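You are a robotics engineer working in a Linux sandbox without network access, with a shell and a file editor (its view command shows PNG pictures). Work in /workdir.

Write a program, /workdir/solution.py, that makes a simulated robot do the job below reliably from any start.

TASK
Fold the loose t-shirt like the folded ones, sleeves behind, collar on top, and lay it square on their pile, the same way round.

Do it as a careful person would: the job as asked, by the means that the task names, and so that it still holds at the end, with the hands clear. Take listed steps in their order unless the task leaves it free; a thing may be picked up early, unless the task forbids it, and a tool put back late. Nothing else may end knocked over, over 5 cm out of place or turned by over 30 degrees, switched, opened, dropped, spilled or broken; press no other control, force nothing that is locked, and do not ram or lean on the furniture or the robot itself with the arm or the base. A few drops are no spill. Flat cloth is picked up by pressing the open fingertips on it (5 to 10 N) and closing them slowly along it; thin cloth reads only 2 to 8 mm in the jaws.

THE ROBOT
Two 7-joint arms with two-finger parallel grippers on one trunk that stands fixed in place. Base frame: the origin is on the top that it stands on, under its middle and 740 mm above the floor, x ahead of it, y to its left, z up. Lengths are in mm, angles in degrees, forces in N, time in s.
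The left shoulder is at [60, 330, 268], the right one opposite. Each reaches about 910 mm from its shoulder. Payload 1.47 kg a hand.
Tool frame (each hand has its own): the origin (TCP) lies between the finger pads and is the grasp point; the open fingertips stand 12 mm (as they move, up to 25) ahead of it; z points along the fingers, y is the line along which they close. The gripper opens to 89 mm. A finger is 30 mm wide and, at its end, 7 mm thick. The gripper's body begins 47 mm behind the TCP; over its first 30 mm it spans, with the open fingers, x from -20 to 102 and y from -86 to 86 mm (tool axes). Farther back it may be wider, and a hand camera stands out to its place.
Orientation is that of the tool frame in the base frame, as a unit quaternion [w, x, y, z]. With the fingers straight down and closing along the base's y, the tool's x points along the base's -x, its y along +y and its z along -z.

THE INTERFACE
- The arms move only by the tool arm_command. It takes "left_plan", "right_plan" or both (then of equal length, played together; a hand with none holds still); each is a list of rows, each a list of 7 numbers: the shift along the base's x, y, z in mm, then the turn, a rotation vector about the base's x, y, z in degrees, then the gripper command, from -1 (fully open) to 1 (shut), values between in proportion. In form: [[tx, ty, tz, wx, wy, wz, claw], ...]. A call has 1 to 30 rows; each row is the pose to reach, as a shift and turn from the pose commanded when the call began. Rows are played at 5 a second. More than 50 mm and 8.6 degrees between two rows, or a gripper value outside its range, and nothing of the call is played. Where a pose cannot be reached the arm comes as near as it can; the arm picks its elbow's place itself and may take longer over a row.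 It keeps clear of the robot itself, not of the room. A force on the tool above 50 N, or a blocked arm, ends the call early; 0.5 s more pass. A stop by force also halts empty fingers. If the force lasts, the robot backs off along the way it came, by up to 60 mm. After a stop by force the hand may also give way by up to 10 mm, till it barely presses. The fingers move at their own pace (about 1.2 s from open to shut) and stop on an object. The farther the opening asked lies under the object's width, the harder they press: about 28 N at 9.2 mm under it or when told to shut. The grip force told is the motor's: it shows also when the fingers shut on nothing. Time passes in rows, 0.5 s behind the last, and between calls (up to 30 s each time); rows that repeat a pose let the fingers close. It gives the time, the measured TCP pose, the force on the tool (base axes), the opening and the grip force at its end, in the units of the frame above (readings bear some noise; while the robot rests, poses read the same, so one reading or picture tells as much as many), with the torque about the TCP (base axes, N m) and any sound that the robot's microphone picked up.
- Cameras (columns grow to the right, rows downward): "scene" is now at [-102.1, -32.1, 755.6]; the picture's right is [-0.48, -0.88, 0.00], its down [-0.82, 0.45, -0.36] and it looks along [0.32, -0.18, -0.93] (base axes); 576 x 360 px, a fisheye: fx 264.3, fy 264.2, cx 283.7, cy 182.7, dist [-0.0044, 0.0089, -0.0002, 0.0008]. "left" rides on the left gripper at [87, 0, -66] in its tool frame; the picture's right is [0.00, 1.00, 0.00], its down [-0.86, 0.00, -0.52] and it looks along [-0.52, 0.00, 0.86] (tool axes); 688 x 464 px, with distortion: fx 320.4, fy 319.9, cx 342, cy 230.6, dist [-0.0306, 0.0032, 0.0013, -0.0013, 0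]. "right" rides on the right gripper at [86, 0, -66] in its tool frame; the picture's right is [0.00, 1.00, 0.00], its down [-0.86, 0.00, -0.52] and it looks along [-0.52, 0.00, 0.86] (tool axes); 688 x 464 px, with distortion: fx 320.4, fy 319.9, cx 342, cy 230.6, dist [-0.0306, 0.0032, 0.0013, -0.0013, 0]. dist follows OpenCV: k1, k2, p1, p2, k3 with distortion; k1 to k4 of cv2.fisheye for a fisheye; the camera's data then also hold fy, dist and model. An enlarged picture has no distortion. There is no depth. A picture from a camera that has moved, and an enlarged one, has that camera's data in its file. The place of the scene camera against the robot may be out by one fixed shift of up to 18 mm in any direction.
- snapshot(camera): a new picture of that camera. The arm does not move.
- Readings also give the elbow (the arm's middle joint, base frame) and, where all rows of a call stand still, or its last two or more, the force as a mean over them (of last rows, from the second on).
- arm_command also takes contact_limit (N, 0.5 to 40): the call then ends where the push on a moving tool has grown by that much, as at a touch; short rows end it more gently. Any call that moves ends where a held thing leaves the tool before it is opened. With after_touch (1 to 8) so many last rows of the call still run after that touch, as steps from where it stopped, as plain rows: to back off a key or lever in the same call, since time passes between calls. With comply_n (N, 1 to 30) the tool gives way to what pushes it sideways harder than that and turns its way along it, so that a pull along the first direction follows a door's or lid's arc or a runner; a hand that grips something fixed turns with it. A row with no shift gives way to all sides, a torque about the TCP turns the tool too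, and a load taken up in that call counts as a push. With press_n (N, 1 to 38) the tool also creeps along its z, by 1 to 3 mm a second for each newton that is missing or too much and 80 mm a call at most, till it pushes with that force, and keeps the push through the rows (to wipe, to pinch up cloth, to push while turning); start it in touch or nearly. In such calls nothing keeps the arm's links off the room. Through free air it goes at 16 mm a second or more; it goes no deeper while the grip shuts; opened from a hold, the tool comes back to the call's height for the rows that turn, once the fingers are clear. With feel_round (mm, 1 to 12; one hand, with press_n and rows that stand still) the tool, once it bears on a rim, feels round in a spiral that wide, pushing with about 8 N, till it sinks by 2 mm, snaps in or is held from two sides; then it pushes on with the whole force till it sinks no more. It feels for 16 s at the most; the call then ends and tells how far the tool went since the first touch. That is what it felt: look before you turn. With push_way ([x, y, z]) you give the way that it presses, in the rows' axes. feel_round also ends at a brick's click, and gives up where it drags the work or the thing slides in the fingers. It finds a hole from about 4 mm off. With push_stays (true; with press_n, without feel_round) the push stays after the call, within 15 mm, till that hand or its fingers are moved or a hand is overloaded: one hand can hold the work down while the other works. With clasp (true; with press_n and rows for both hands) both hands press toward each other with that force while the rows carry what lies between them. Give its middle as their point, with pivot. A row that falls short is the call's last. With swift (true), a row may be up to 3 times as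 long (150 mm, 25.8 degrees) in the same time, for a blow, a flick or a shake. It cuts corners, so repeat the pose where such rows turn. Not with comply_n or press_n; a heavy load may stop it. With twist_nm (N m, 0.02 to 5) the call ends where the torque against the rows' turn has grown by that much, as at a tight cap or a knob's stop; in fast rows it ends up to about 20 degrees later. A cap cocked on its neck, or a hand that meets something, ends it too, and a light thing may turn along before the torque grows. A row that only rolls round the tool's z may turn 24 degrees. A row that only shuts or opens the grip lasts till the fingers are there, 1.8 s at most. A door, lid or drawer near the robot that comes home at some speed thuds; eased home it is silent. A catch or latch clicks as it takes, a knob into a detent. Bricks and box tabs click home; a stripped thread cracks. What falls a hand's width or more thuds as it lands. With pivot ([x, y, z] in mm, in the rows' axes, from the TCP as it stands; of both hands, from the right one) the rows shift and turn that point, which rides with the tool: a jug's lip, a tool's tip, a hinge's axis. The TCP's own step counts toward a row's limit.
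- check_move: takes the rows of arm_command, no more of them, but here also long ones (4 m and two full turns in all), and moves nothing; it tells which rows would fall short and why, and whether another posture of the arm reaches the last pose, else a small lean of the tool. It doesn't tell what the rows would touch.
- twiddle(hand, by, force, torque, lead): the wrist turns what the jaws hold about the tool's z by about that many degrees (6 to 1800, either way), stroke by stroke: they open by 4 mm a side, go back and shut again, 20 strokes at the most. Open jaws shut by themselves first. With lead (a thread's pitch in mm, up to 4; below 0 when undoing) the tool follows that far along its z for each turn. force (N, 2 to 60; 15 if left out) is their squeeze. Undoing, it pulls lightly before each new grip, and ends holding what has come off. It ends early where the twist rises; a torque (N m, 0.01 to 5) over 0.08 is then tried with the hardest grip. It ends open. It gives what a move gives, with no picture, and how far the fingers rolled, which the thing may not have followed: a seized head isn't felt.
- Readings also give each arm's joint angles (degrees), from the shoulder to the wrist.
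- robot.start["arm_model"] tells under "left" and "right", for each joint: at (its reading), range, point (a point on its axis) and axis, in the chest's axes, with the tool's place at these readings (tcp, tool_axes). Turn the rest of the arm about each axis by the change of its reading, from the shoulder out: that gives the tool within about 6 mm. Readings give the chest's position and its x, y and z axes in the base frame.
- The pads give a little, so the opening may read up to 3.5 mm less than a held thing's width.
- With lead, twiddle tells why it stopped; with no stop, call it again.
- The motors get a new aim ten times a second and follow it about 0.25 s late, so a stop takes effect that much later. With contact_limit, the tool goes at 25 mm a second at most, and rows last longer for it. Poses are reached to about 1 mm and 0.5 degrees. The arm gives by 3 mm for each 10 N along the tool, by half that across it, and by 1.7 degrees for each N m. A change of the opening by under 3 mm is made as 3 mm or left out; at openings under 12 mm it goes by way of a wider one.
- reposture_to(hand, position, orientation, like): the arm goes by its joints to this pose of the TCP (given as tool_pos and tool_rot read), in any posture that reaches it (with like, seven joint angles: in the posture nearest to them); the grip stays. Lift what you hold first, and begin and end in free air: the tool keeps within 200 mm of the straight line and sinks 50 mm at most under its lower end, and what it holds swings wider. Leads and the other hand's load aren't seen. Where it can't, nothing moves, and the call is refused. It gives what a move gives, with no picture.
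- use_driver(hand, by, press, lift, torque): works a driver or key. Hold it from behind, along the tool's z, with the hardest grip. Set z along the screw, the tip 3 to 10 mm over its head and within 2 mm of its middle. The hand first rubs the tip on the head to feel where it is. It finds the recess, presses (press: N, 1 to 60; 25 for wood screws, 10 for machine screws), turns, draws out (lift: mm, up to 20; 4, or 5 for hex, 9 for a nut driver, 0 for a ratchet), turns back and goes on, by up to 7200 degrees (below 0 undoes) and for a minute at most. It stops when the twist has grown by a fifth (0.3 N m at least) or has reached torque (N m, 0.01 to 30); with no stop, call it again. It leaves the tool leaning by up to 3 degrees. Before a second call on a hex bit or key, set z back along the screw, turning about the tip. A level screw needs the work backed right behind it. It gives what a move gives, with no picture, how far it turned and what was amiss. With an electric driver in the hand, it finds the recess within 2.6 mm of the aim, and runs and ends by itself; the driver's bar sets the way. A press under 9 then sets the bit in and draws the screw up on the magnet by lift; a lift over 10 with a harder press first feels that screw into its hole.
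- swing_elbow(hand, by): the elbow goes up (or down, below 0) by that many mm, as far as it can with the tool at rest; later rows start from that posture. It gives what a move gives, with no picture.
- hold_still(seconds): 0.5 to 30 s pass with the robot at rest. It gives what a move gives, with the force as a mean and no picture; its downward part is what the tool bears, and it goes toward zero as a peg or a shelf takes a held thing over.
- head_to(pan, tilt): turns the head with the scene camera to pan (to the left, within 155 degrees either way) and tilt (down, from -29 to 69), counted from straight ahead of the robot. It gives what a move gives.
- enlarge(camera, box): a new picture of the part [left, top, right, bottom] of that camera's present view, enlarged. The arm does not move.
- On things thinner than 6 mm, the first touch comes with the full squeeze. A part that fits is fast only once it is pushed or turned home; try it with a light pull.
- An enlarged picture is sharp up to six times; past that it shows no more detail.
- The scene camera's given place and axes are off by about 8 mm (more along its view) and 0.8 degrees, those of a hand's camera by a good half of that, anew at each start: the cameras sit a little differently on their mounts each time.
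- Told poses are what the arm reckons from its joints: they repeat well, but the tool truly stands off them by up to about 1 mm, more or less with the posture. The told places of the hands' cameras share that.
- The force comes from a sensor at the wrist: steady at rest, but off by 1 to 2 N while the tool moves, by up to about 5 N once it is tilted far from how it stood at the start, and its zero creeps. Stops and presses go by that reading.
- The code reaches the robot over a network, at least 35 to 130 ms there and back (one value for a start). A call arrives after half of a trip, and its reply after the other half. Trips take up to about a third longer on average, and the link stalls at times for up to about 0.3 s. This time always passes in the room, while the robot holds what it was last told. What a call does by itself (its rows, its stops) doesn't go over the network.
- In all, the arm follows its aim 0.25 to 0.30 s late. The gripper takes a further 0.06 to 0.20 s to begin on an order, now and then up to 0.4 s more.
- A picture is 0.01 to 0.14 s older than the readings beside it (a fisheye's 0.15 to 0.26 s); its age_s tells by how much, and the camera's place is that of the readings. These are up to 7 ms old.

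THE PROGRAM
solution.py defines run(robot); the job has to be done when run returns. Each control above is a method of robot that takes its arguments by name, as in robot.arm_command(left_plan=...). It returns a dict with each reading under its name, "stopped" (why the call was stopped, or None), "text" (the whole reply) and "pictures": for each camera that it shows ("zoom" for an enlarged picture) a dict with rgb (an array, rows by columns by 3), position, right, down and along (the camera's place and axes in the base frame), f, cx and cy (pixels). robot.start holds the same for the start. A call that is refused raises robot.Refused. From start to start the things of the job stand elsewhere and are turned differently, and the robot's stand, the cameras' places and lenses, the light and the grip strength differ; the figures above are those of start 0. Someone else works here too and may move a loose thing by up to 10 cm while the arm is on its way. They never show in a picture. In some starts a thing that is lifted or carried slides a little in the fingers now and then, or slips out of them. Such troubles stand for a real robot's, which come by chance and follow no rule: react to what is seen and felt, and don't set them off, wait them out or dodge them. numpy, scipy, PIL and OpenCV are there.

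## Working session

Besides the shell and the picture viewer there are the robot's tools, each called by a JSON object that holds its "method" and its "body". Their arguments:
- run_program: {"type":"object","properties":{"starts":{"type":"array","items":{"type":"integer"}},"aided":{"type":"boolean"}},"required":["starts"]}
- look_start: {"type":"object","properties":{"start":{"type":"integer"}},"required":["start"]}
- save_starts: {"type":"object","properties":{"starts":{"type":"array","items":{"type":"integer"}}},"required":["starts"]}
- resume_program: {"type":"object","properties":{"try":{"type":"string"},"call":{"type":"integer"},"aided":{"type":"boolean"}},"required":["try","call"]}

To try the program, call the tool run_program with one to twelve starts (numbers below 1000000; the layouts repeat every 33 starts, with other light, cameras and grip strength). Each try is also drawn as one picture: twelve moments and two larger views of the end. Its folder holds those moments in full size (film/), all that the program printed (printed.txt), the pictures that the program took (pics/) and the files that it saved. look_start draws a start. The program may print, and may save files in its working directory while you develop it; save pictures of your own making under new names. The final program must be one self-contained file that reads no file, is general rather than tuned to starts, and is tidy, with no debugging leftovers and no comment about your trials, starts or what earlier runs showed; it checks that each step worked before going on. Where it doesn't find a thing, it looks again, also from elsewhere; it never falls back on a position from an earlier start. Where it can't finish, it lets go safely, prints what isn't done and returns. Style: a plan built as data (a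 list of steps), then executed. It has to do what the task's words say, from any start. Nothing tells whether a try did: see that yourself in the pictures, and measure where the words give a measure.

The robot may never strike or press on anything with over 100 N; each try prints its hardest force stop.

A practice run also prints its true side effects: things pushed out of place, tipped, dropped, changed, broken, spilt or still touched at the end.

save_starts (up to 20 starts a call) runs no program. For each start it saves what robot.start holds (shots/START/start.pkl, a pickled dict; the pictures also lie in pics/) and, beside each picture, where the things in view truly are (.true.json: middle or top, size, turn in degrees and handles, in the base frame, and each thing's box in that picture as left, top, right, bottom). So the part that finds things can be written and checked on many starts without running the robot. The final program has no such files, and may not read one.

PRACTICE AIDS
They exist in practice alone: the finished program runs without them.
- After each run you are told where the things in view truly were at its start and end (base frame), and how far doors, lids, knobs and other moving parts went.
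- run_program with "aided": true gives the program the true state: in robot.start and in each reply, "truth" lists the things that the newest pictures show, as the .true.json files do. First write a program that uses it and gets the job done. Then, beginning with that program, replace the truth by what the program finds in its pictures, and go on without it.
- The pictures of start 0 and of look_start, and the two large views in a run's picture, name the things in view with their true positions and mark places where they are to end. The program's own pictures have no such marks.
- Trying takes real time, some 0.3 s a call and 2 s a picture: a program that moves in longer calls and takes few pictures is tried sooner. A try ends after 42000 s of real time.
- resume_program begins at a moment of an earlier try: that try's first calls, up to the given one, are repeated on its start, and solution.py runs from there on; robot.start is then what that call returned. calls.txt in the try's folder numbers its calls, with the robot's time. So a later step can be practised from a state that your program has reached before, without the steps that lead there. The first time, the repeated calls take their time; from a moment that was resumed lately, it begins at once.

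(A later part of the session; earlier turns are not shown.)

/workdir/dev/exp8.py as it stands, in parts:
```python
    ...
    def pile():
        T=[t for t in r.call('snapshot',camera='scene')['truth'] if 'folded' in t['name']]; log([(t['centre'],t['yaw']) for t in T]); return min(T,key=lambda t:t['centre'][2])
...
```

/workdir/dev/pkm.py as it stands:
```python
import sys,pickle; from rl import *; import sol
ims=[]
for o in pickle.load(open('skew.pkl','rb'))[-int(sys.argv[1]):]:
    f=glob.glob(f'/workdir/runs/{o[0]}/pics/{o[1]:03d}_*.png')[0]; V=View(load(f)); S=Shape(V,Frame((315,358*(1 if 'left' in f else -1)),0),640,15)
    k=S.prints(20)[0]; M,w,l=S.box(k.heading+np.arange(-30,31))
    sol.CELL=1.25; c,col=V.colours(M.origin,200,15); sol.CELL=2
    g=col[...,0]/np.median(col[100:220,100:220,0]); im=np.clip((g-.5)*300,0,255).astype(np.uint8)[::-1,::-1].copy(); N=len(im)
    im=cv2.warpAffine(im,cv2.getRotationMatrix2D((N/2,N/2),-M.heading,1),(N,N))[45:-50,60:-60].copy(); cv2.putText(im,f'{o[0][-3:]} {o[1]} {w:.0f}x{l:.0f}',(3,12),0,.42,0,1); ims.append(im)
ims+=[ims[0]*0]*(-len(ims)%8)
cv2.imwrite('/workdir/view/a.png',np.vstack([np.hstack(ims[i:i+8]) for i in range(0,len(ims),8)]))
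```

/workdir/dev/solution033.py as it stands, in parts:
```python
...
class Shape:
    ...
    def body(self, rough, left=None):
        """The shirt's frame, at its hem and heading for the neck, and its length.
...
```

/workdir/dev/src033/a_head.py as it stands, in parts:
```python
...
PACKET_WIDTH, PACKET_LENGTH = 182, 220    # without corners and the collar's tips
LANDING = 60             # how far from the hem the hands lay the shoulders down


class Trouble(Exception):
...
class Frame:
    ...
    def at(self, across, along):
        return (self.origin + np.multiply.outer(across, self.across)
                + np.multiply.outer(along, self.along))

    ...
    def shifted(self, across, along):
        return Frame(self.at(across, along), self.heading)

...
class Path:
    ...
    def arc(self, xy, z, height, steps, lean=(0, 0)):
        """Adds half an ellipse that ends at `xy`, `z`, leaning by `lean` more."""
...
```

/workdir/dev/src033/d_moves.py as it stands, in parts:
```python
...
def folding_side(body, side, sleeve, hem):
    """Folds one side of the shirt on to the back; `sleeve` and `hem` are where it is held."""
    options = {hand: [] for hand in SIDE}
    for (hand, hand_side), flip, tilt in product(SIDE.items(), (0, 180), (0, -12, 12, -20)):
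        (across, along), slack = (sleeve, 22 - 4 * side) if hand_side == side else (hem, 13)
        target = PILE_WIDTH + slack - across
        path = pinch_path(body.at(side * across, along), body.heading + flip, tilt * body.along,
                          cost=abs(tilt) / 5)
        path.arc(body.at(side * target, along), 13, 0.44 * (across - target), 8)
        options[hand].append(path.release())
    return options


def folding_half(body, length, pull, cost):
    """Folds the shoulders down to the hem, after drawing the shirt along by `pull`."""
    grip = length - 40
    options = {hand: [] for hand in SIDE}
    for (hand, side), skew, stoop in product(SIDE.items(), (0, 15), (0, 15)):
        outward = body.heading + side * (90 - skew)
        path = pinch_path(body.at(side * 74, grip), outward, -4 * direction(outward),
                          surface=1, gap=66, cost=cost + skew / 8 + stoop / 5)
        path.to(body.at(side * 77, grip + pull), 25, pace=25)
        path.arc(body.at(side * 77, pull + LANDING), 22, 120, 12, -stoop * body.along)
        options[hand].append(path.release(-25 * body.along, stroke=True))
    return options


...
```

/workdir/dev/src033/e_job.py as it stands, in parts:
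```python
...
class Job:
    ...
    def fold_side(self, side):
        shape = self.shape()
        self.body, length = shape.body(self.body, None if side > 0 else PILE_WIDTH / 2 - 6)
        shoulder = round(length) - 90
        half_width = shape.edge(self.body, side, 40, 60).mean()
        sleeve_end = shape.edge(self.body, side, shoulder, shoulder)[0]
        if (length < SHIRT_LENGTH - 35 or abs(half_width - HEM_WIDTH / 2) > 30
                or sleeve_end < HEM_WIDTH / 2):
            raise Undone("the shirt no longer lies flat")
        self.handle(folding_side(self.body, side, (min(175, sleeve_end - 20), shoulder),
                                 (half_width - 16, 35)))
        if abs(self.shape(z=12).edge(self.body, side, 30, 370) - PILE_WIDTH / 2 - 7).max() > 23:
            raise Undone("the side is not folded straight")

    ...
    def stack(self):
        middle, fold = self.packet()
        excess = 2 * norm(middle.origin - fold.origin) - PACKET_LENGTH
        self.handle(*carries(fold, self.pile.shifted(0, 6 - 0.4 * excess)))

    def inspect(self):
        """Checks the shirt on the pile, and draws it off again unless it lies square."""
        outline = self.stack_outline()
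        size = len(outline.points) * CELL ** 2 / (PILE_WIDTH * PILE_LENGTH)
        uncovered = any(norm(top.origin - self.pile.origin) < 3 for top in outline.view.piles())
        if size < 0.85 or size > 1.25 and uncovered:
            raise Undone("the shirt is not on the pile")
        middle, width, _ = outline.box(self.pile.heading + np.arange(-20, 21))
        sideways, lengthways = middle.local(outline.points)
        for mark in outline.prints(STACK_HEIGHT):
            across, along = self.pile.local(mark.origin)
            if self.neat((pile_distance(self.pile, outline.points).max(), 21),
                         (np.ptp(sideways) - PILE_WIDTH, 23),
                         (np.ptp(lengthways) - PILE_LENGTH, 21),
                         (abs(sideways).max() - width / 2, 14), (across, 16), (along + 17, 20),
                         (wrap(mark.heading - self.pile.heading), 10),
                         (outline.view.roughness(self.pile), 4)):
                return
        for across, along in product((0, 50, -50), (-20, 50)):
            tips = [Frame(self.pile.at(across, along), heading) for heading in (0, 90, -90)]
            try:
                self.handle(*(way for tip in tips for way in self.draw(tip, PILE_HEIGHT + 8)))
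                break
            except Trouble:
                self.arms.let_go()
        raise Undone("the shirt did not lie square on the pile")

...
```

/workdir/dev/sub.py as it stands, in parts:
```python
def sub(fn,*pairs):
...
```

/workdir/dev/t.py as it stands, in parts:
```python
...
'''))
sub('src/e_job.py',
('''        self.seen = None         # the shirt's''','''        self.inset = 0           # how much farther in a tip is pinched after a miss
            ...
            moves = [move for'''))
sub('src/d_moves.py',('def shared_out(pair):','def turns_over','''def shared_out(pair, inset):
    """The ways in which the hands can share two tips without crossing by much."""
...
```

View /workdir/view/a.png

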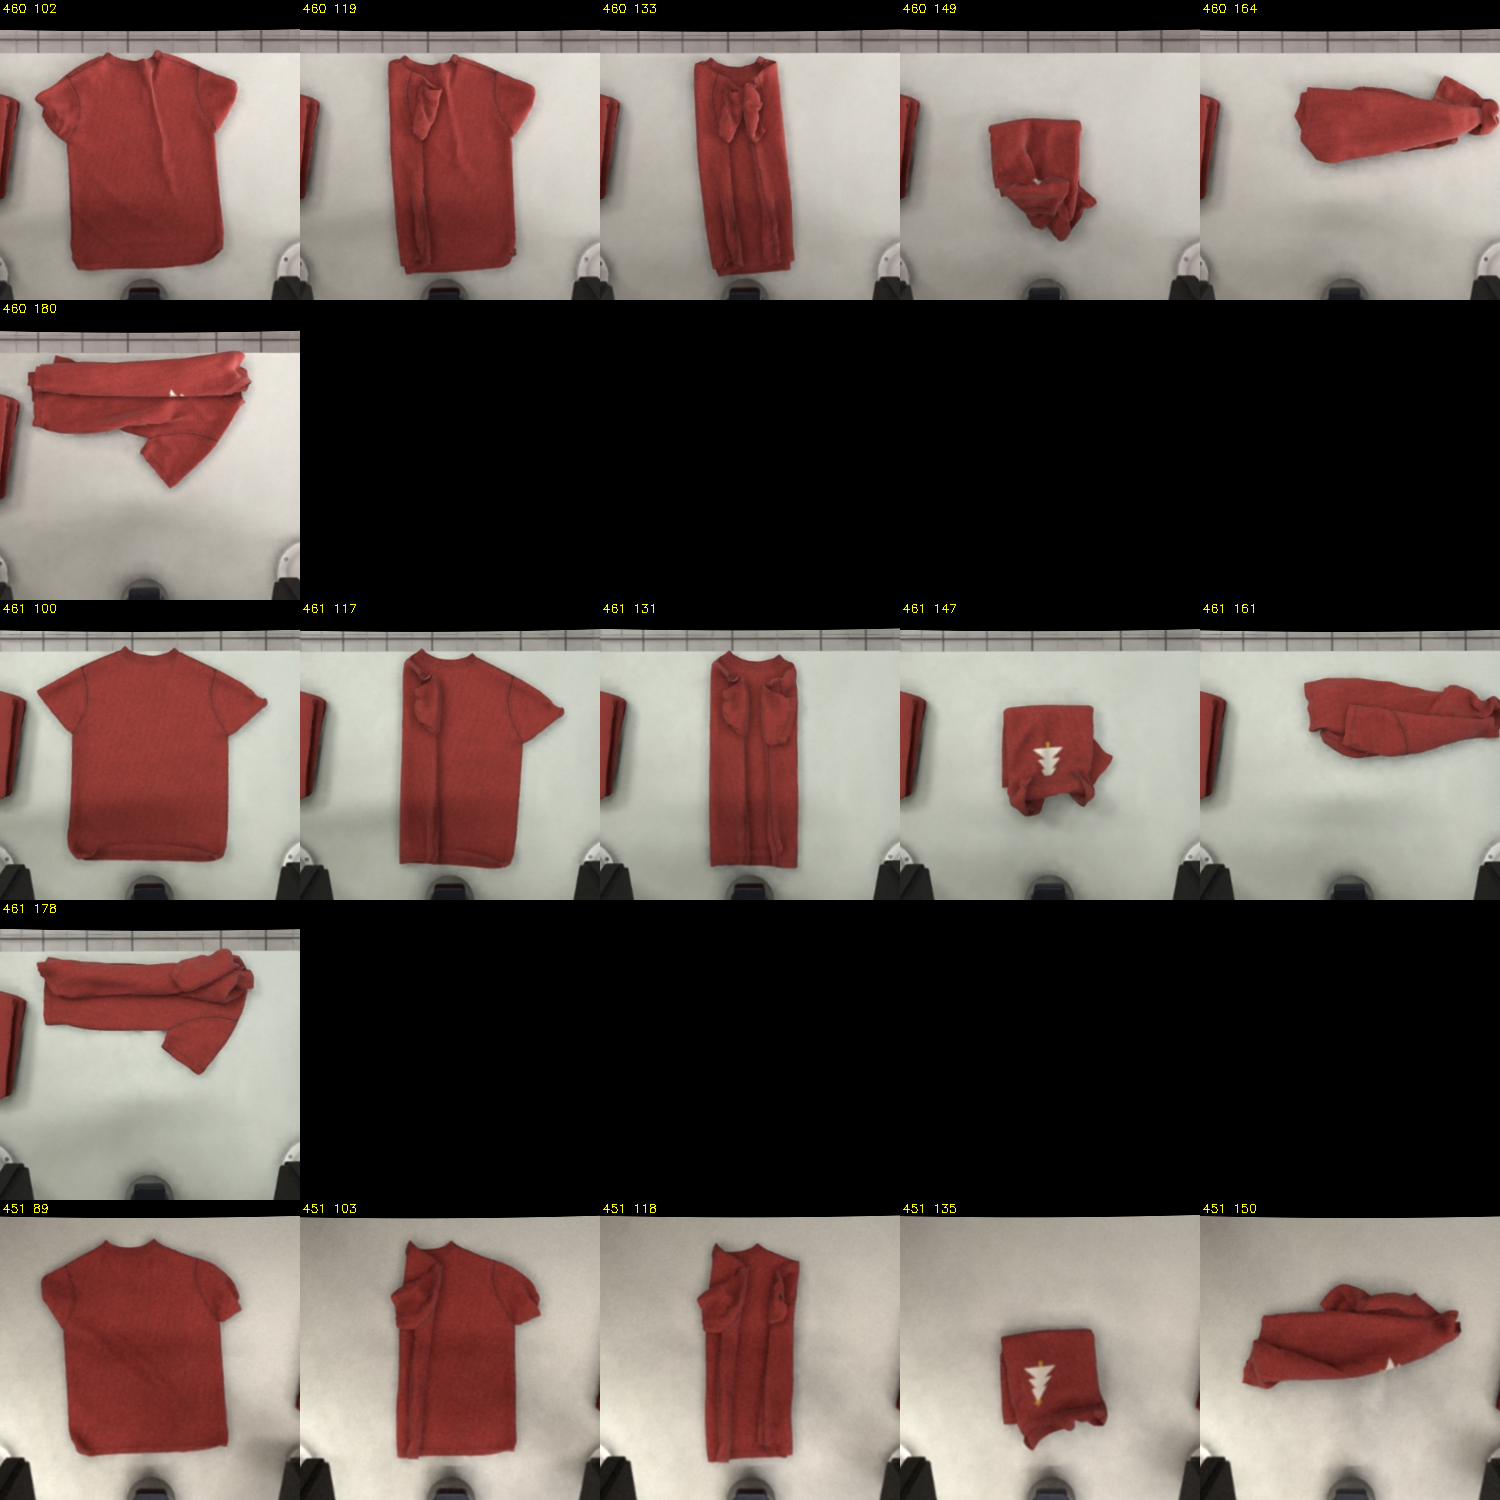

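```bash
cd /workdir/dev; python3 - <<'EOF'
from sub import sub
sub('src/a_head.py',('''LANDING = 60             # how far from the hem the hands lay the shoulders down
''','''LANDING = 60             # how far from the hem the hands lay the shoulders down
VEER = 10                # and how far to its left, for the cloth to settle over it
'''))
sub('src/d_moves.py',('else (hem, 13)','else (hem, 20)'),
('path.arc(body.at(side * 77, pull + LANDING)','path.arc(body.at(side * 77 + VEER, pull + LANDING)'))
sub('src/e_job.py',('PILE_WIDTH / 2 - 6)','PILE_WIDTH / 2 - 3)'),('(abs(sideways).max() - width / 2, 14)','(abs(sideways).max() - width / 2, 11)'))
EOF
bash build.sh; awk 'length>100' ../solution.py; diff solution033.py ../solution.py; python3 mock.py half | sed 's/site.*tail([0-9,]*)//' | grep half; rm -rf src034; cp -r ../src src034; cp ../solution.py solution034.py
```

```text
41a42
> VEER = 10                # and how far to its left, for the cloth to settle over it
916c917
<         (across, along), slack = (sleeve, 22 - 4 * side) if hand_side == side else (hem, 13)
---
>         (across, along), slack = (sleeve, 22 - 4 * side) if hand_side == side else (hem, 20)
934c935
<         path.arc(body.at(side * 77, pull + LANDING), 22, 120, 12, -stoop * body.along)
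---
>         path.arc(body.at(side * 77 + VEER, pull + LANDING), 22, 120, 12, -stoop * body.along)
1292c1293
<         self.body, length = shape.body(self.body, None if side > 0 else PILE_WIDTH / 2 - 6)
---
>         self.body, length = shape.body(self.body, None if side > 0 else PILE_WIDTH / 2 - 3)
1355c1356
<                          (abs(sideways).max() - width / 2, 14), (across, 16), (along + 17, 20),
---
>                          (abs(sideways).max() - width / 2, 11), (across, 16), (along + 17, 20),
 7 (106,-542)359>(315,-385)359  half:11/4.9/4.9
10 (285,-226)23>(315,-355)8*  half:8/3.0/3.0
21 (217,-117)27>(315,-361)12*  half:8/3.0/3.0
22 (273,-402)347>(315,-385)352  half:8/3.0/3.0
23 (219,-143)16>(315,-355)8*  half:8/3.0/3.0
```

{"method": "run_program", "body": {"starts": [462,465,467,470,474,477,478,482,484,489,491,492]}}

```text
start 462: the program ran to its end; ended at 321 s after 143 calls; force stops 0; side effects: none; picture: runs/034_start462/film.png
truly, at the start (base frame, mm): embroidered red t-shirt middle [293.0, -61.0, 26.0], its own corners (two of the hem, then the upper outer ends) [[275.0, -58.0, 1.0], [318.0, -109.0, 1.0], [345.0, -141.0, 5.0], [216.0, 0.0, 1.0]], the middle of its top edge [313.0, -175.0, 1.0], 24% lying open; folded red t-shirt middle [274.0, 341.0, 31.0], turned 103.0 degrees; folded red t-shirt middle [275.0, 331.0, 10.0], turned 100.0 degrees
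truly, at the end (base frame, mm): embroidered red t-shirt middle [302.0, 350.0, 55.0], its own corners (two of the hem, then the upper outer ends) [[238.0, 312.0, 50.0], [235.0, 386.0, 55.0], [227.0, 356.0, 46.0], [279.0, 257.0, 50.0]], the middle of its top edge [187.0, 327.0, 43.0], 29% lying open; folded red t-shirt middle [290.0, 350.0, 31.0], turned 98.0 degrees; folded red t-shirt middle [290.0, 341.0, 10.0], turned 96.0 degrees
The shirt is folded and lies on the pile.

start 465: the program ran to its end; ended at 975 s after 428 calls; force stops 0; side effects: none; picture: runs/034_start465/film.png
truly, at the start (base frame, mm): embroidered red t-shirt middle [315.0, -132.0, 26.0], its own corners (two of the hem, then the upper outer ends) [[296.0, -128.0, 1.0], [337.0, -180.0, 1.0], [364.0, -213.0, 5.0], [240.0, -68.0, 1.0]], the middle of its top edge [330.0, -246.0, 1.0], 24% lying open; folded red t-shirt middle [198.0, 157.0, 31.0], turned 99.0 degrees; folded red t-shirt middle [198.0, 148.0, 10.0], turned 96.0 degrees
truly, at the end (base frame, mm): embroidered red t-shirt middle [212.0, 148.0, 55.0], its own corners (two of the hem, then the upper outer ends) [[143.0, 103.0, 54.0], [128.0, 155.0, 48.0], [144.0, 204.0, 52.0], [195.0, 57.0, 52.0]], the middle of its top edge [100.0, 130.0, 43.0], 28% lying open; folded red t-shirt middle [204.0, 143.0, 31.0], turned 100.0 degrees; folded red t-shirt middle [204.0, 136.0, 10.0], turned 98.0 degrees
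Setback while trying to check that it lies square: the shirt did not lie square on the pile.
The shirt is folded and lies on the pile.

start 467: the program ran to its end; ended at 347 s after 156 calls; force stops 0; side effects: none; picture: runs/034_start467/film.png
truly, at the start (base frame, mm): embroidered red t-shirt middle [197.0, 46.0, 26.0], its own corners (two of the hem, then the upper outer ends) [[215.0, 42.0, 1.0], [173.0, 94.0, 1.0], [146.0, 126.0, 5.0], [273.0, -17.0, 1.0]], the middle of its top edge [179.0, 160.0, 1.0], 24% lying open; folded red t-shirt middle [275.0, -282.0, 31.0], turned -93.0 degrees; folded red t-shirt middle [273.0, -282.0, 10.0], turned -96.0 degrees
truly, at the end (base frame, mm): embroidered red t-shirt middle [297.0, -279.0, 57.0], its own corners (two of the hem, then the upper outer ends) [[356.0, -269.0, 51.0], [348.0, -292.0, 55.0], [346.0, -336.0, 52.0], [340.0, -216.0, 56.0]], the middle of its top edge [414.0, -279.0, 43.0], 28% lying open; folded red t-shirt middle [310.0, -284.0, 31.0], turned -91.0 degrees; folded red t-shirt middle [311.0, -284.0, 10.0], turned -92.0 degrees
The shirt is folded and lies on the pile.

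start 470: the program ran to its end; ended at 343 s after 157 calls; force stops 0; side effects: none; picture: runs/034_start470/film.png
truly, at the start (base frame, mm): embroidered red t-shirt middle [200.0, 95.0, 26.0], its own corners (two of the hem, then the upper outer ends) [[217.0, 87.0, 1.0], [190.0, 148.0, 1.0], [172.0, 186.0, 5.0], [258.0, 14.0, 1.0]], the middle of its top edge [213.0, 209.0, 1.0], 24% lying open; folded red t-shirt middle [221.0, -165.0, 31.0], turned -88.0 degrees; folded red t-shirt middle [219.0, -161.0, 10.0], turned -91.0 degrees
truly, at the end (base frame, mm): embroidered red t-shirt middle [241.0, -149.0, 55.0], its own corners (two of the hem, then the upper outer ends) [[302.0, -102.0, 53.0], [310.0, -166.0, 49.0], [280.0, -167.0, 54.0], [268.0, -77.0, 50.0]], the middle of its top edge [357.0, -155.0, 43.0], 29% lying open; folded red t-shirt middle [250.0, -150.0, 31.0], turned -88.0 degrees; folded red t-shirt middle [254.0, -147.0, 10.0], turned -89.0 degrees
The shirt is folded and lies on the pile.

start 474: the program ran to its end; ended at 356 s after 154 calls; force stops 0; side effects: none; picture: runs/034_start474/film.png
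truly, at the start (base frame, mm): embroidered red t-shirt middle [262.0, 116.0, 26.0], its own corners (two of the hem, then the upper outer ends) [[243.0, 119.0, 1.0], [288.0, 70.0, 1.0], [317.0, 39.0, 5.0], [182.0, 175.0, 1.0]], the middle of its top edge [286.0, 4.0, 1.0], 24% lying open; folded red t-shirt middle [167.0, 511.0, 31.0], turned 81.0 degrees; folded red t-shirt middle [168.0, 513.0, 10.0], turned 78.0 degrees
truly, at the end (base frame, mm): embroidered red t-shirt middle [185.0, 527.0, 56.0], its own corners (two of the hem, then the upper outer ends) [[103.0, 501.0, 60.0], [128.0, 573.0, 61.0], [156.0, 586.0, 51.0], [143.0, 512.0, 46.0]], the middle of its top edge [85.0, 542.0, 45.0], 27% lying open; folded red t-shirt middle [174.0, 529.0, 31.0], turned 80.0 degrees
The shirt is folded and lies on the pile.

start 477: the program ran to its end; ended at 354 s after 154 calls; force stops 0; side effects: none; picture: runs/034_start477/film.png
truly, at the start (base frame, mm): embroidered red t-shirt middle [274.0, 198.0, 26.0], its own corners (two of the hem, then the upper outer ends) [[260.0, 211.0, 1.0], [268.0, 144.0, 1.0], [275.0, 103.0, 5.0], [242.0, 291.0, 1.0]], the middle of its top edge [229.0, 92.0, 1.0], 24% lying open; folded red t-shirt middle [169.0, 523.0, 31.0], turned 108.0 degrees; folded red t-shirt middle [171.0, 517.0, 10.0], turned 105.0 degrees
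truly, at the end (base frame, mm): embroidered red t-shirt middle [196.0, 538.0, 57.0], its own corners (two of the hem, then the upper outer ends) [[141.0, 515.0, 52.0], [126.0, 566.0, 49.0], [136.0, 571.0, 50.0], [189.0, 470.0, 52.0]], the middle of its top edge [90.0, 515.0, 44.0], 27% lying open; folded red t-shirt middle [181.0, 540.0, 31.0], turned 95.0 degrees
The shirt is folded and lies on the pile.

start 478: the program ran to its end; ended at 708 s after 298 calls; force stops 0; side effects: none; picture: runs/034_start478/film.png
truly, at the start (base frame, mm): embroidered red t-shirt middle [217.0, 62.0, 26.0], its own corners (two of the hem, then the upper outer ends) [[198.0, 63.0, 1.0], [248.0, 18.0, 1.0], [280.0, -9.0, 5.0], [132.0, 112.0, 1.0]], the middle of its top edge [252.0, -47.0, 1.0], 24% lying open; folded red t-shirt middle [321.0, 382.0, 31.0], turned 94.0 degrees; folded red t-shirt middle [320.0, 377.0, 10.0], turned 91.0 degrees
truly, at the end (base frame, mm): embroidered red t-shirt middle [329.0, 383.0, 55.0], its own corners (two of the hem, then the upper outer ends) [[280.0, 327.0, 55.0], [272.0, 402.0, 52.0], [242.0, 451.0, 43.0], [291.0, 336.0, 52.0]], the middle of its top edge [208.0, 369.0, 43.0], 30% lying open; folded red t-shirt middle [320.0, 377.0, 10.0], turned 91.0 degrees
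Setback while trying to fold the shoulders to the hem: the folded shirt does not match the pile.
The shirt is folded and lies on the pile.

start 482: the program ran to its end; ended at 337 s after 150 calls; force stops 0; side effects: none; picture: runs/034_start482/film.png
truly, at the start (base frame, mm): embroidered red t-shirt middle [241.0, 128.0, 26.0], its own corners (two of the hem, then the upper outer ends) [[224.0, 136.0, 1.0], [255.0, 77.0, 1.0], [276.0, 40.0, 5.0], [179.0, 205.0, 1.0]], the middle of its top edge [237.0, 14.0, 1.0], 24% lying open; folded red t-shirt middle [212.0, 513.0, 31.0], turned 77.0 degrees; folded red t-shirt middle [213.0, 512.0, 10.0], turned 74.0 degrees
truly, at the end (base frame, mm): embroidered red t-shirt middle [229.0, 518.0, 56.0], its own corners (two of the hem, then the upper outer ends) [[167.0, 506.0, 51.0], [173.0, 544.0, 51.0], [162.0, 542.0, 47.0], [169.0, 477.0, 56.0]], the middle of its top edge [115.0, 535.0, 43.0], 28% lying open
The shirt is folded and lies on the pile.

start 484: the program ran to its end; ended at 372 s after 173 calls; force stops 0; side effects: none; picture: runs/034_start484/film.png
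truly, at the start (base frame, mm): embroidered red t-shirt middle [229.0, -42.0, 26.0], its own corners (two of the hem, then the upper outer ends) [[246.0, -51.0, 1.0], [220.0, 11.0, 1.0], [203.0, 49.0, 5.0], [285.0, -124.0, 1.0]], the middle of its top edge [244.0, 72.0, 1.0], 24% lying open; folded red t-shirt middle [273.0, -402.0, 31.0], turned -103.0 degrees; folded red t-shirt middle [271.0, -400.0, 10.0], turned -106.0 degrees
truly, at the end (base frame, mm): embroidered red t-shirt middle [285.0, -400.0, 57.0], its own corners (two of the hem, then the upper outer ends) [[350.0, -394.0, 55.0], [352.0, -437.0, 50.0], [316.0, -436.0, 57.0], [310.0, -326.0, 64.0]], the middle of its top edge [399.0, -421.0, 43.0], 27% lying open; folded red t-shirt middle [295.0, -407.0, 31.0], turned -99.0 degrees; folded red t-shirt middle [294.0, -409.0, 10.0], turned -101.0 degrees
The shirt is folded and lies on the pile.

start 489: the program ran to its end; ended at 736 s after 331 calls; force stops 0; side effects: none; picture: runs/034_start489/film.png
truly, at the start (base frame, mm): embroidered red t-shirt middle [245.0, -201.0, 26.0], its own corners (two of the hem, then the upper outer ends) [[227.0, -196.0, 1.0], [264.0, -251.0, 1.0], [288.0, -286.0, 5.0], [175.0, -131.0, 1.0]], the middle of its top edge [251.0, -316.0, 1.0], 24% lying open; folded red t-shirt middle [266.0, 210.0, 31.0], turned 110.0 degrees; folded red t-shirt middle [268.0, 206.0, 10.0], turned 107.0 degrees
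truly, at the end (base frame, mm): embroidered red t-shirt middle [284.0, 208.0, 55.0], its own corners (two of the hem, then the upper outer ends) [[229.0, 184.0, 63.0], [223.0, 210.0, 50.0], [198.0, 200.0, 49.0], [260.0, 126.0, 49.0]], the middle of its top edge [169.0, 170.0, 43.0], 31% lying open
Setback while trying to check that it lies square: the shirt did not lie square on the pile.
The shirt is folded and lies on the pile.

start 491: the program ran to its end; ended at 323 s after 147 calls; force stops 0; side effects: none; picture: runs/034_start491/film.png
truly, at the start (base frame, mm): embroidered red t-shirt middle [256.0, -93.0, 26.0], its own corners (two of the hem, then the upper outer ends) [[240.0, -84.0, 1.0], [264.0, -146.0, 1.0], [280.0, -185.0, 5.0], [203.0, -10.0, 1.0]], the middle of its top edge [239.0, -207.0, 1.0], 24% lying open; folded red t-shirt middle [216.0, 169.0, 31.0], turned 98.0 degrees; folded red t-shirt middle [216.0, 161.0, 10.0], turned 96.0 degrees
truly, at the end (base frame, mm): embroidered red t-shirt middle [230.0, 164.0, 55.0], its own corners (two of the hem, then the upper outer ends) [[154.0, 123.0, 50.0], [156.0, 204.0, 48.0], [149.0, 223.0, 47.0], [212.0, 106.0, 51.0]], the middle of its top edge [121.0, 133.0, 43.0], 29% lying open; folded red t-shirt middle [221.0, 164.0, 31.0], turned 99.0 degrees; folded red t-shirt middle [221.0, 156.0, 10.0], turned 98.0 degrees
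The shirt is folded and lies on the pile.

start 492: the program ran to its end; ended at 1426 s after 624 calls; force stops 0; side effects: none; picture: runs/034_start492/film.png
truly, at the start (base frame, mm): embroidered red t-shirt middle [338.0, 103.0, 26.0], its own corners (two of the hem, then the upper outer ends) [[320.0, 106.0, 1.0], [362.0, 55.0, 1.0], [390.0, 23.0, 5.0], [262.0, 165.0, 1.0]], the middle of its top edge [357.0, -11.0, 1.0], 24% lying open; folded red t-shirt middle [281.0, 512.0, 31.0], turned 124.0 degrees; folded red t-shirt middle [286.0, 514.0, 10.0], turned 121.0 degrees
truly, at the end (base frame, mm): embroidered red t-shirt middle [282.0, 508.0, 56.0], its own corners (two of the hem, then the upper outer ends) [[228.0, 437.0, 50.0], [196.0, 536.0, 54.0], [211.0, 550.0, 67.0], [250.0, 458.0, 49.0]], the middle of its top edge [169.0, 478.0, 43.0], 29% lying open
Setback while trying to fold the shoulders to the hem: the folded shirt does not match the pile.
Setback while trying to check that it lies square: the shirt did not lie square on the pile.
Setback while trying to fold the shoulders to the hem: the folded shirt does not match the pile.
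The shirt is folded and lies on the pile.
```

```bash
cd /workdir/dev; python3 uin.py 034 | grep -v "no pile"; cp ../view/a.png ../view/b.png; python3 skew.py 034 | tail -30 | cut -c1-170; python3 pkm.py 24; cp ../view/a.png ../view/c.png; python3 ends.py 034
```

```text
034_462 165 pile -171 packet 183x225 c-8 | box 196x229 turn 0 full 238 dist 9 ptp 14 out 4 LRCF [6, 9, 3, 6, 7] print [1, -11, 3] r2.2
034_465 163 pile -172 packet 176x220 c-7 | box 186x224 turn -2 full 235 dist 9 ptp 4 out 4 LRCF [-3, 9, 0, 0, 6] print [-16, -11, -5] r4.2
034_465 467 pile -172 packet 183x223 c5 | box 189x226 turn -4 full 235 dist 19 ptp 11 out 6 LRCF [-6, 19, 3, 2, 4] print [-11, -20, -1] r2.2
034_467 175 pile -3 packet 176x220 c7 | box 180x226 turn 0 full 239 dist 5 ptp -3 out 3 LRCF [2, -4, 5, 3, 5] print [4, -21, 1] r2.7
034_470 176 pile 3 packet 178x227 c9 | box 193x229 turn -3 full 239 dist 16 ptp 13 out 5 LRCF [1, 16, 4, 5, 5] print [-9, -19, -1] r2.5
034_474 172 pile 173 packet 185x213 c-6 | box 191x218 turn 1 full 231 dist 11 ptp 13 out 7 LRCF [11, 3, -1, 5, 1] print [-8, -19, 3] r2.8
034_477 173 pile -172 packet 179x225 c-7 | box 183x229 turn -0 full 240 dist 7 ptp 3 out 5 LRCF [1, 2, 7, 4, 5] print [3, -8, 4] r2.2
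034_478 345 pile -176 packet 188x223 c0 | box 194x233 turn -0 full 243 dist 10 ptp 14 out 6 LRCF [4, 10, 9, 7, 3] print [-6, -12, 4] r2.4
034_482 166 pile 172 packet 182x226 c-5 | box 190x231 turn 2 full 243 dist 9 ptp 7 out 4 LRCF [9, -2, 6, 9, 5] print [-2, -11, 3] r2.1
034_484 195 pile -9 packet 179x220 c5 | box 183x228 turn -2 full 238 dist 8 ptp 0 out 3 LRCF [3, 2, 8, 1, 1] print [-1, -19, 3] r2.6
034_489 166 pile -171 packet 188x222 c1 | box 195x222 turn -4 full 232 dist 20 ptp 21 out 12 LRCF [5, 20, -1, 1, 4] print [-7, -18, -2] r2.1
034_489 365 pile -172 packet 190x230 c3 | box 200x234 turn -2 full 244 dist 19 ptp 21 out 5 LRCF [3, 19, 9, 7, 3] print [1, -14, 5] r2.1
034_491 162 pile -172 packet 182x224 c2 | box 194x224 turn 0 full 234 dist 14 ptp 21 out 9 LRCF [8, 14, 2, 0, 4] print [5, -16, 5] r2.3
034_492 365 pile -160 packet 192x218 c-1 | box 198x223 turn -3 full 232 dist 24 ptp 24 out 9 LRCF [3, 24, 3, 0, 0] print [-9, -16, 4] r2.1
034_492 677 pile -160 packet 195x218 c-4 | box 193x226 turn -1 full 237 dist 12 ptp 12 out 4 LRCF [4, 12, 3, 4, 2] print [0, -18, -1] r2.8
034_462 147 L h -0 pre [84 86 86 84 84] [99 90 92 90 87] post [96 98 96 88] [86 86 93 79] slant -0 print 6 -1 182x221
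034_465 144 L h  2 pre [90 88 85 80 73] [92 88 84 82 84] post [96 96 96 82] [79 84 84 70] slant -0 print 16 1 176x220
034_465 450 L h  1 pre [89 90 86 82 80] [91 89 86 84 83] post [87 86 89 84] [ 90  96 110  84] slant -1 print 5 1 183x223
034_467 146 R h  3 pre [84 85 81 80 81] [87 88 84 83 82] post [86 89 88 89] [86 84 84 72] slant -1 print 2 -6 172x210
034_470 148 R h  0 pre [85 88 86 82 78] [92 88 86 82 81] post [90 92 92 84] [85 92 89 74] slant 0 print 5 1 178x226
034_474 139 L h  0 pre [88 90 90 86 79] [92 92 88 86 88] post [90 86 87 90] [96 98 99 80] slant 0 print 10 -3 185x213
034_477 140 L h -3 pre [87 88 88 87 82] [88 86 84 79 78] post [ 96 101 105  92] [80 84 82 69] slant 1 print 11 -0 180x224
034_478 327 L h -1 pre [82 90 88 86 84] [90 88 86 81 79] post [86 82 89 85] [ 97 102 106  75] slant -5 print 7 1 186x223
034_482 133 L h -0 pre [84 90 88 85 78] [86 89 91 88 88] post [98 96 90 81] [86 86 86 88] slant -2 print 6 4 177x220
034_484 152 R h  2 pre [89 90 87 82 80] [95 89 87 86 83] post [89 90 90 85] [92 94 92 85] slant 2 print 4 -0 181x222
034_489 148 L h  1 pre [88 90 91 89 86] [88 88 88 84 84] post [92 92 89 90] [ 90  92 104  75] slant 1 print 2 2 188x222
034_489 348 L h  0 pre [86 89 92 94 94] [87 93 90 90 87] post [ 99  96  98 104] [ 90  89 109  79] slant -1 print 6 2 190x230
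034_491 144 L h  1 pre [85 88 88 86 85] [90 90 90 90 87] post [ 95  96 103  86] [86 85 87 88] slant 1 print 1 2 182x224
034_492 335 L h  3 pre [81 90 91 92 91] [90 87 86 82 80] post [94 91 90 90] [ 88  93 104  68] slant -1 print 10 3 188x214
034_492 484 L h  0 pre [ 80  95 103 104 106] [88 88 84 82 80] post [76 77 75  0] [116 220 196   0] slant -6 print -89 -92 162x279
034_492 659 L h -4 pre [93 89 87 80 75] [86 94 96 88 85] post [86 88 91 78] [101 107 106  78] slant -3 print -0 -5 192x213
13
[86.2 90.  88.2 86.  83.6 89.6 88.6 87.6 84.  84. ] sd [3.6 1.9 4.3 6.3 8.4 3.3 2.3 3.5 3.7 3.5]
[ 93.6  92.   90.4  86.   90.   92.  104.4  77.6] sd [ 6.2  6.7  7.3 24.1  9.4 34.9 28.  21.6]
[-0.9] sd [2.1]
[6.1] sd [25.9]
[0.8] sd [24.6]
3
[85.  88.  86.  81.8 80.2 92.  88.  86.  83.2 82. ] sd [2.3 2.1 2.5 1.  1.4 3.2 0.4 1.3 1.7 0.7]
[88.6 90.  90.2 85.2 86.2 92.2 88.8 74.4] sd [1.5 1.2 1.6 2.1 3.  4.3 3.3 5.4]
[0.1] sd [1.4]
[4.4] sd [1.4]
[-0.] sd [3.1]
462 box 191x224 ptp 199x233 beyond pile [ 4.  5.  6. -1.] print [ 3. -5.  3.] rough 2.1 (fitted)
465 box 186x224 ptp 198x239 beyond pile [ 5.  3. 10.  0.] print [ -3. -16.   3.] rough 2.3 (fitted)
467 box 174x219 ptp 180x231 beyond pile [-3. -6.  6. -4.] print [  2. -15.   2.] rough 2.4 (fitted)
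470 box 190x226 ptp 200x241 beyond pile [ 5.  6. 10.  2.] print [ -5. -14.   1.] rough 2.2 (fitted)
474 box 190x217 ptp 200x227 beyond pile [ 7.  4.  3. -5.] print [ -8. -12.   2.] rough 2.3 (fitted)
477 box 182x229 ptp 190x240 beyond pile [-0.  1. 10.  1.] print [ 3. -4.  4.] rough 2.3 (fitted)
478 box 189x229 ptp 197x239 beyond pile [4. 5. 7. 3.] print [ -5. -10.   5.] rough 2.6 (fitted)
482 box 182x221 ptp 189x231 beyond pile [-0.  0.  4. -2.] print [-5. -5.  1.] rough 2.2 (fitted)
484 box 184x228 ptp 189x243 beyond pile [ 1. -1. 11.  3.] print [ -3. -18.   5.] rough 2.6 (fitted)
489 box 198x232 ptp 209x245 beyond pile [ 9. 11. 11.  5.] print [  6. -11.   6.] rough 2.0 (fitted)
491 box 192x223 ptp 208x235 beyond pile [ 8. 10.  6. -0.] print [  8. -13.   5.] rough 2.0 (fitted)
492 box 187x220 ptp 195x230 beyond pile [ 3.  3.  4. -3.] print [  4. -13.   0.] rough 2.6 (fitted)
```

View /workdir/view/b.png

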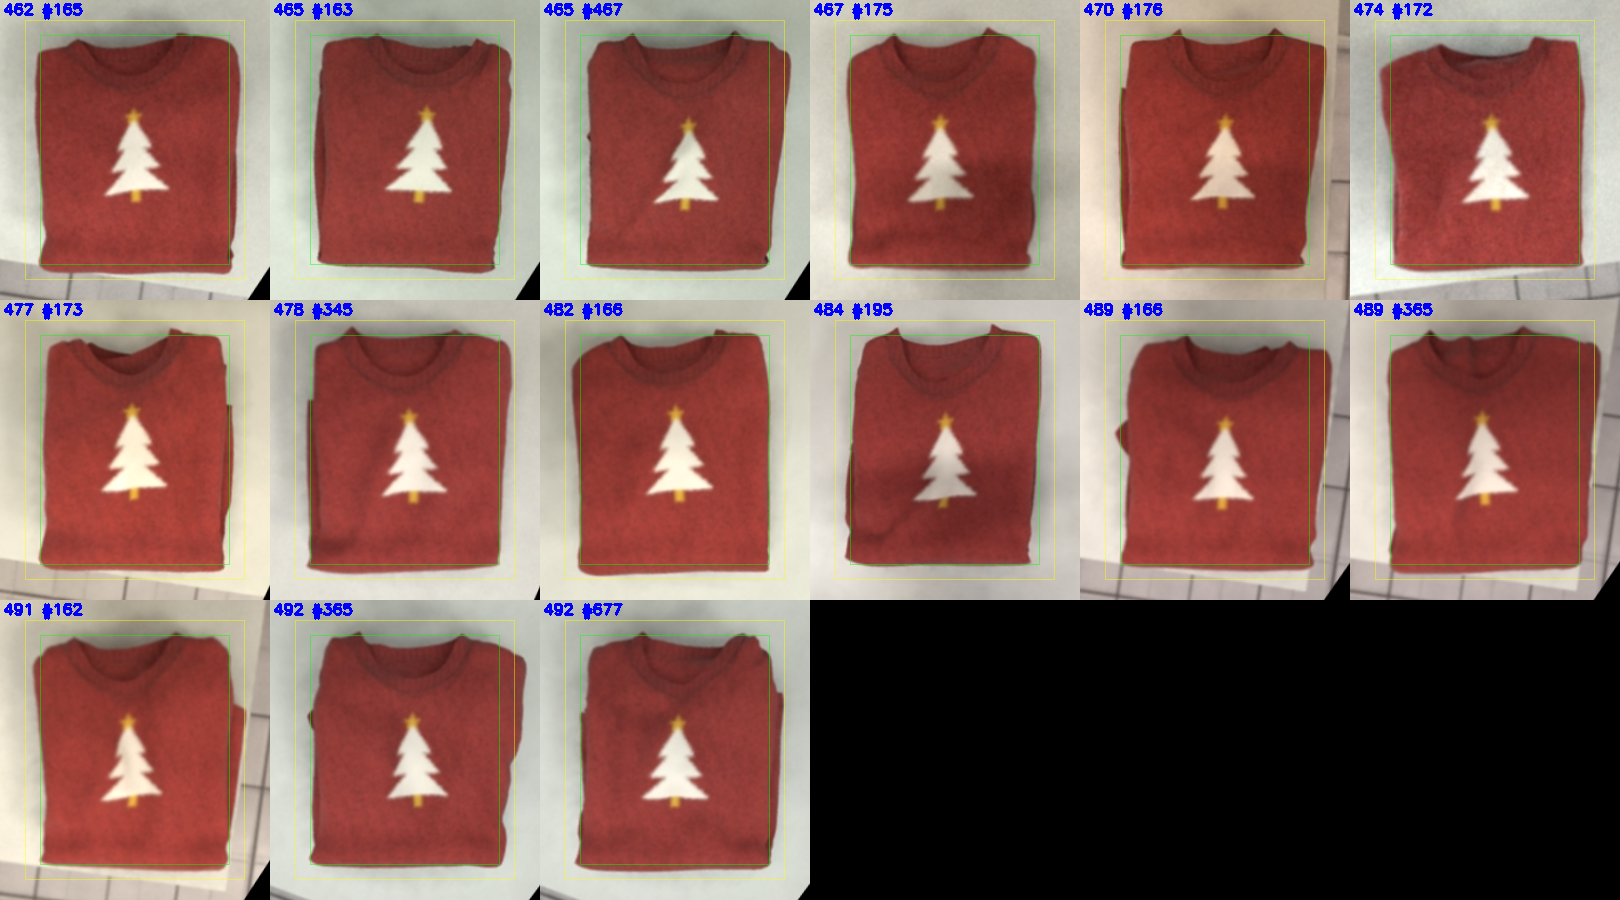

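View /workdir/view/c.png

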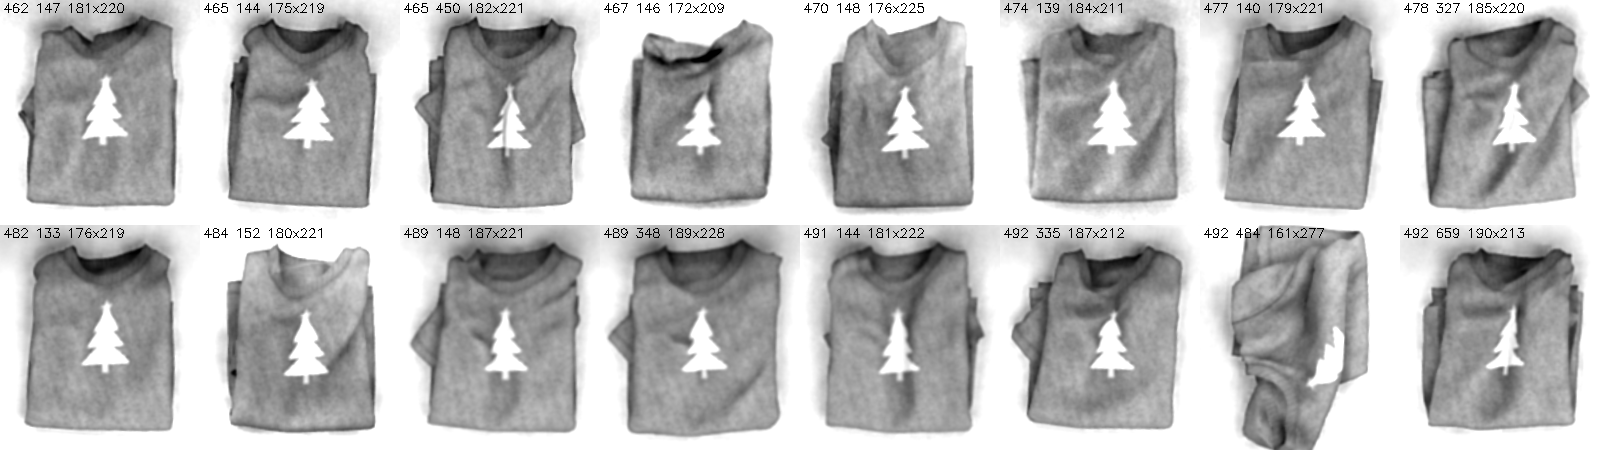

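View /workdir/view/a.png

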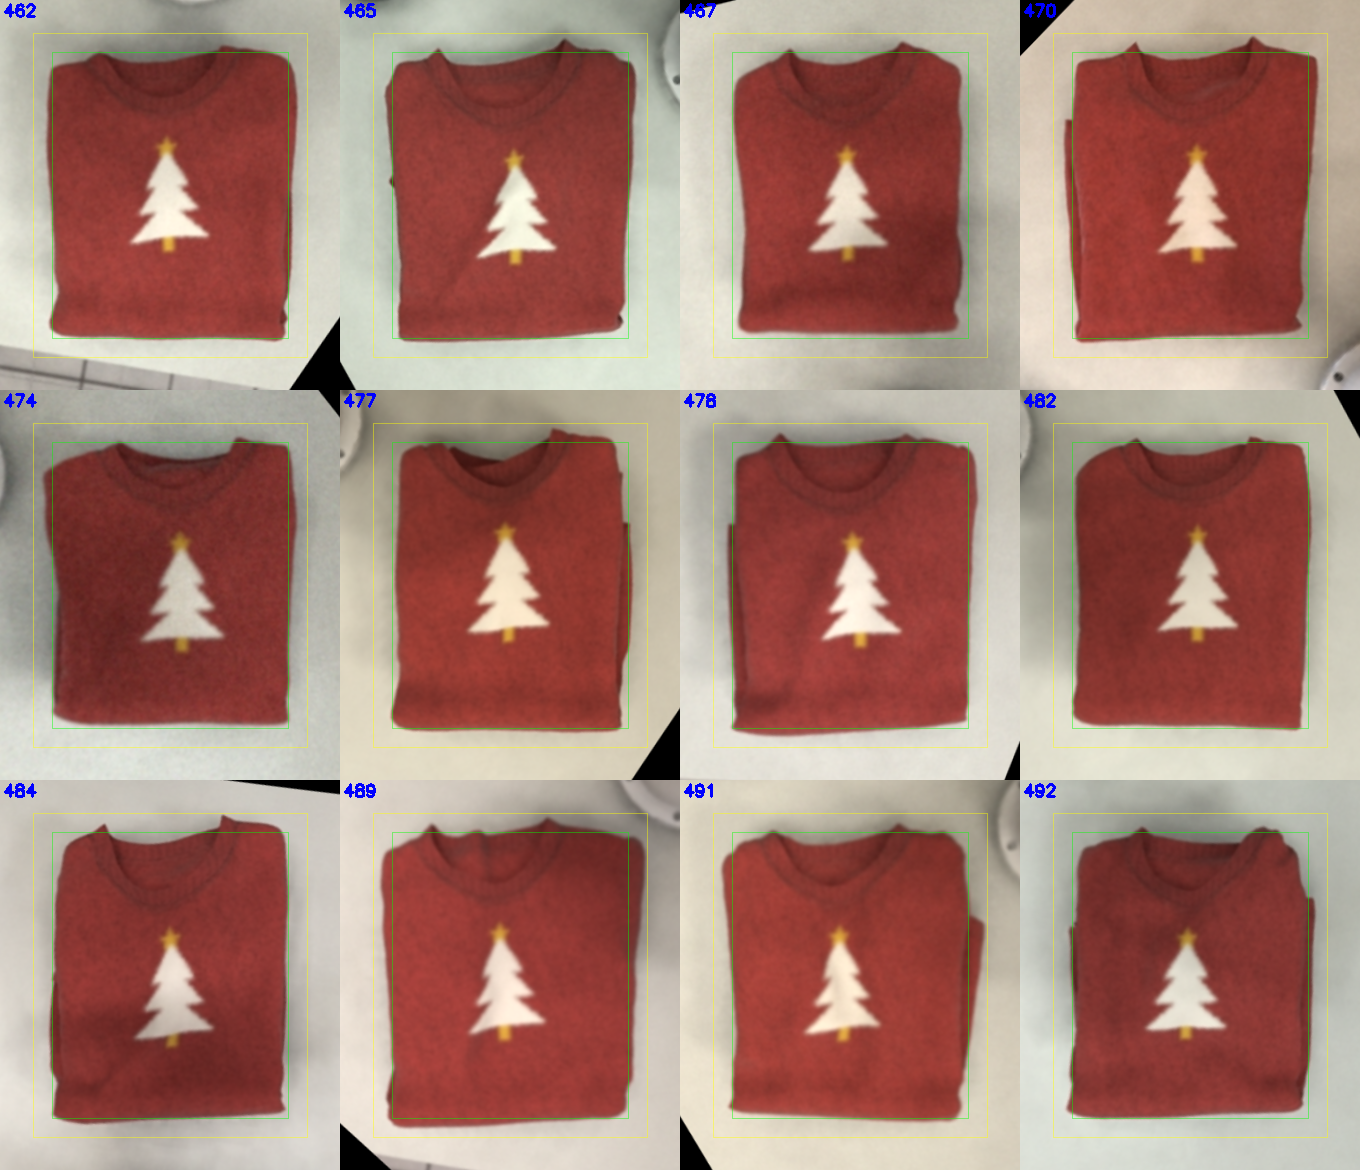

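```bash
cd /workdir/dev; python3 - <<'EOF'
from sub import sub
sub('src/a_head.py',('VEER = 10                #','VEER = 6                 #'))
sub('src/e_job.py',('self.pile.shifted(0, 6 - 0.4 * excess)','self.pile.shifted(2, 6 - 0.4 * excess)'),('outline.points).max(), 21)','outline.points).max(), 15)'))
EOF
bash build.sh; awk 'length>100' ../solution.py; diff solution034.py ../solution.py; rm -rf src035; cp -r ../src src035; cp ../solution.py solution035.py
```

```text
42c42
< VEER = 10                # and how far to its left, for the cloth to settle over it
---
> VEER = 6                 # and how far to its left, for the cloth to settle over it
1340c1340
<         self.handle(*carries(fold, self.pile.shifted(0, 6 - 0.4 * excess)))
---
>         self.handle(*carries(fold, self.pile.shifted(2, 6 - 0.4 * excess)))
1353c1353
<             if self.neat((pile_distance(self.pile, outline.points).max(), 21),
---
>             if self.neat((pile_distance(self.pile, outline.points).max(), 15),
```

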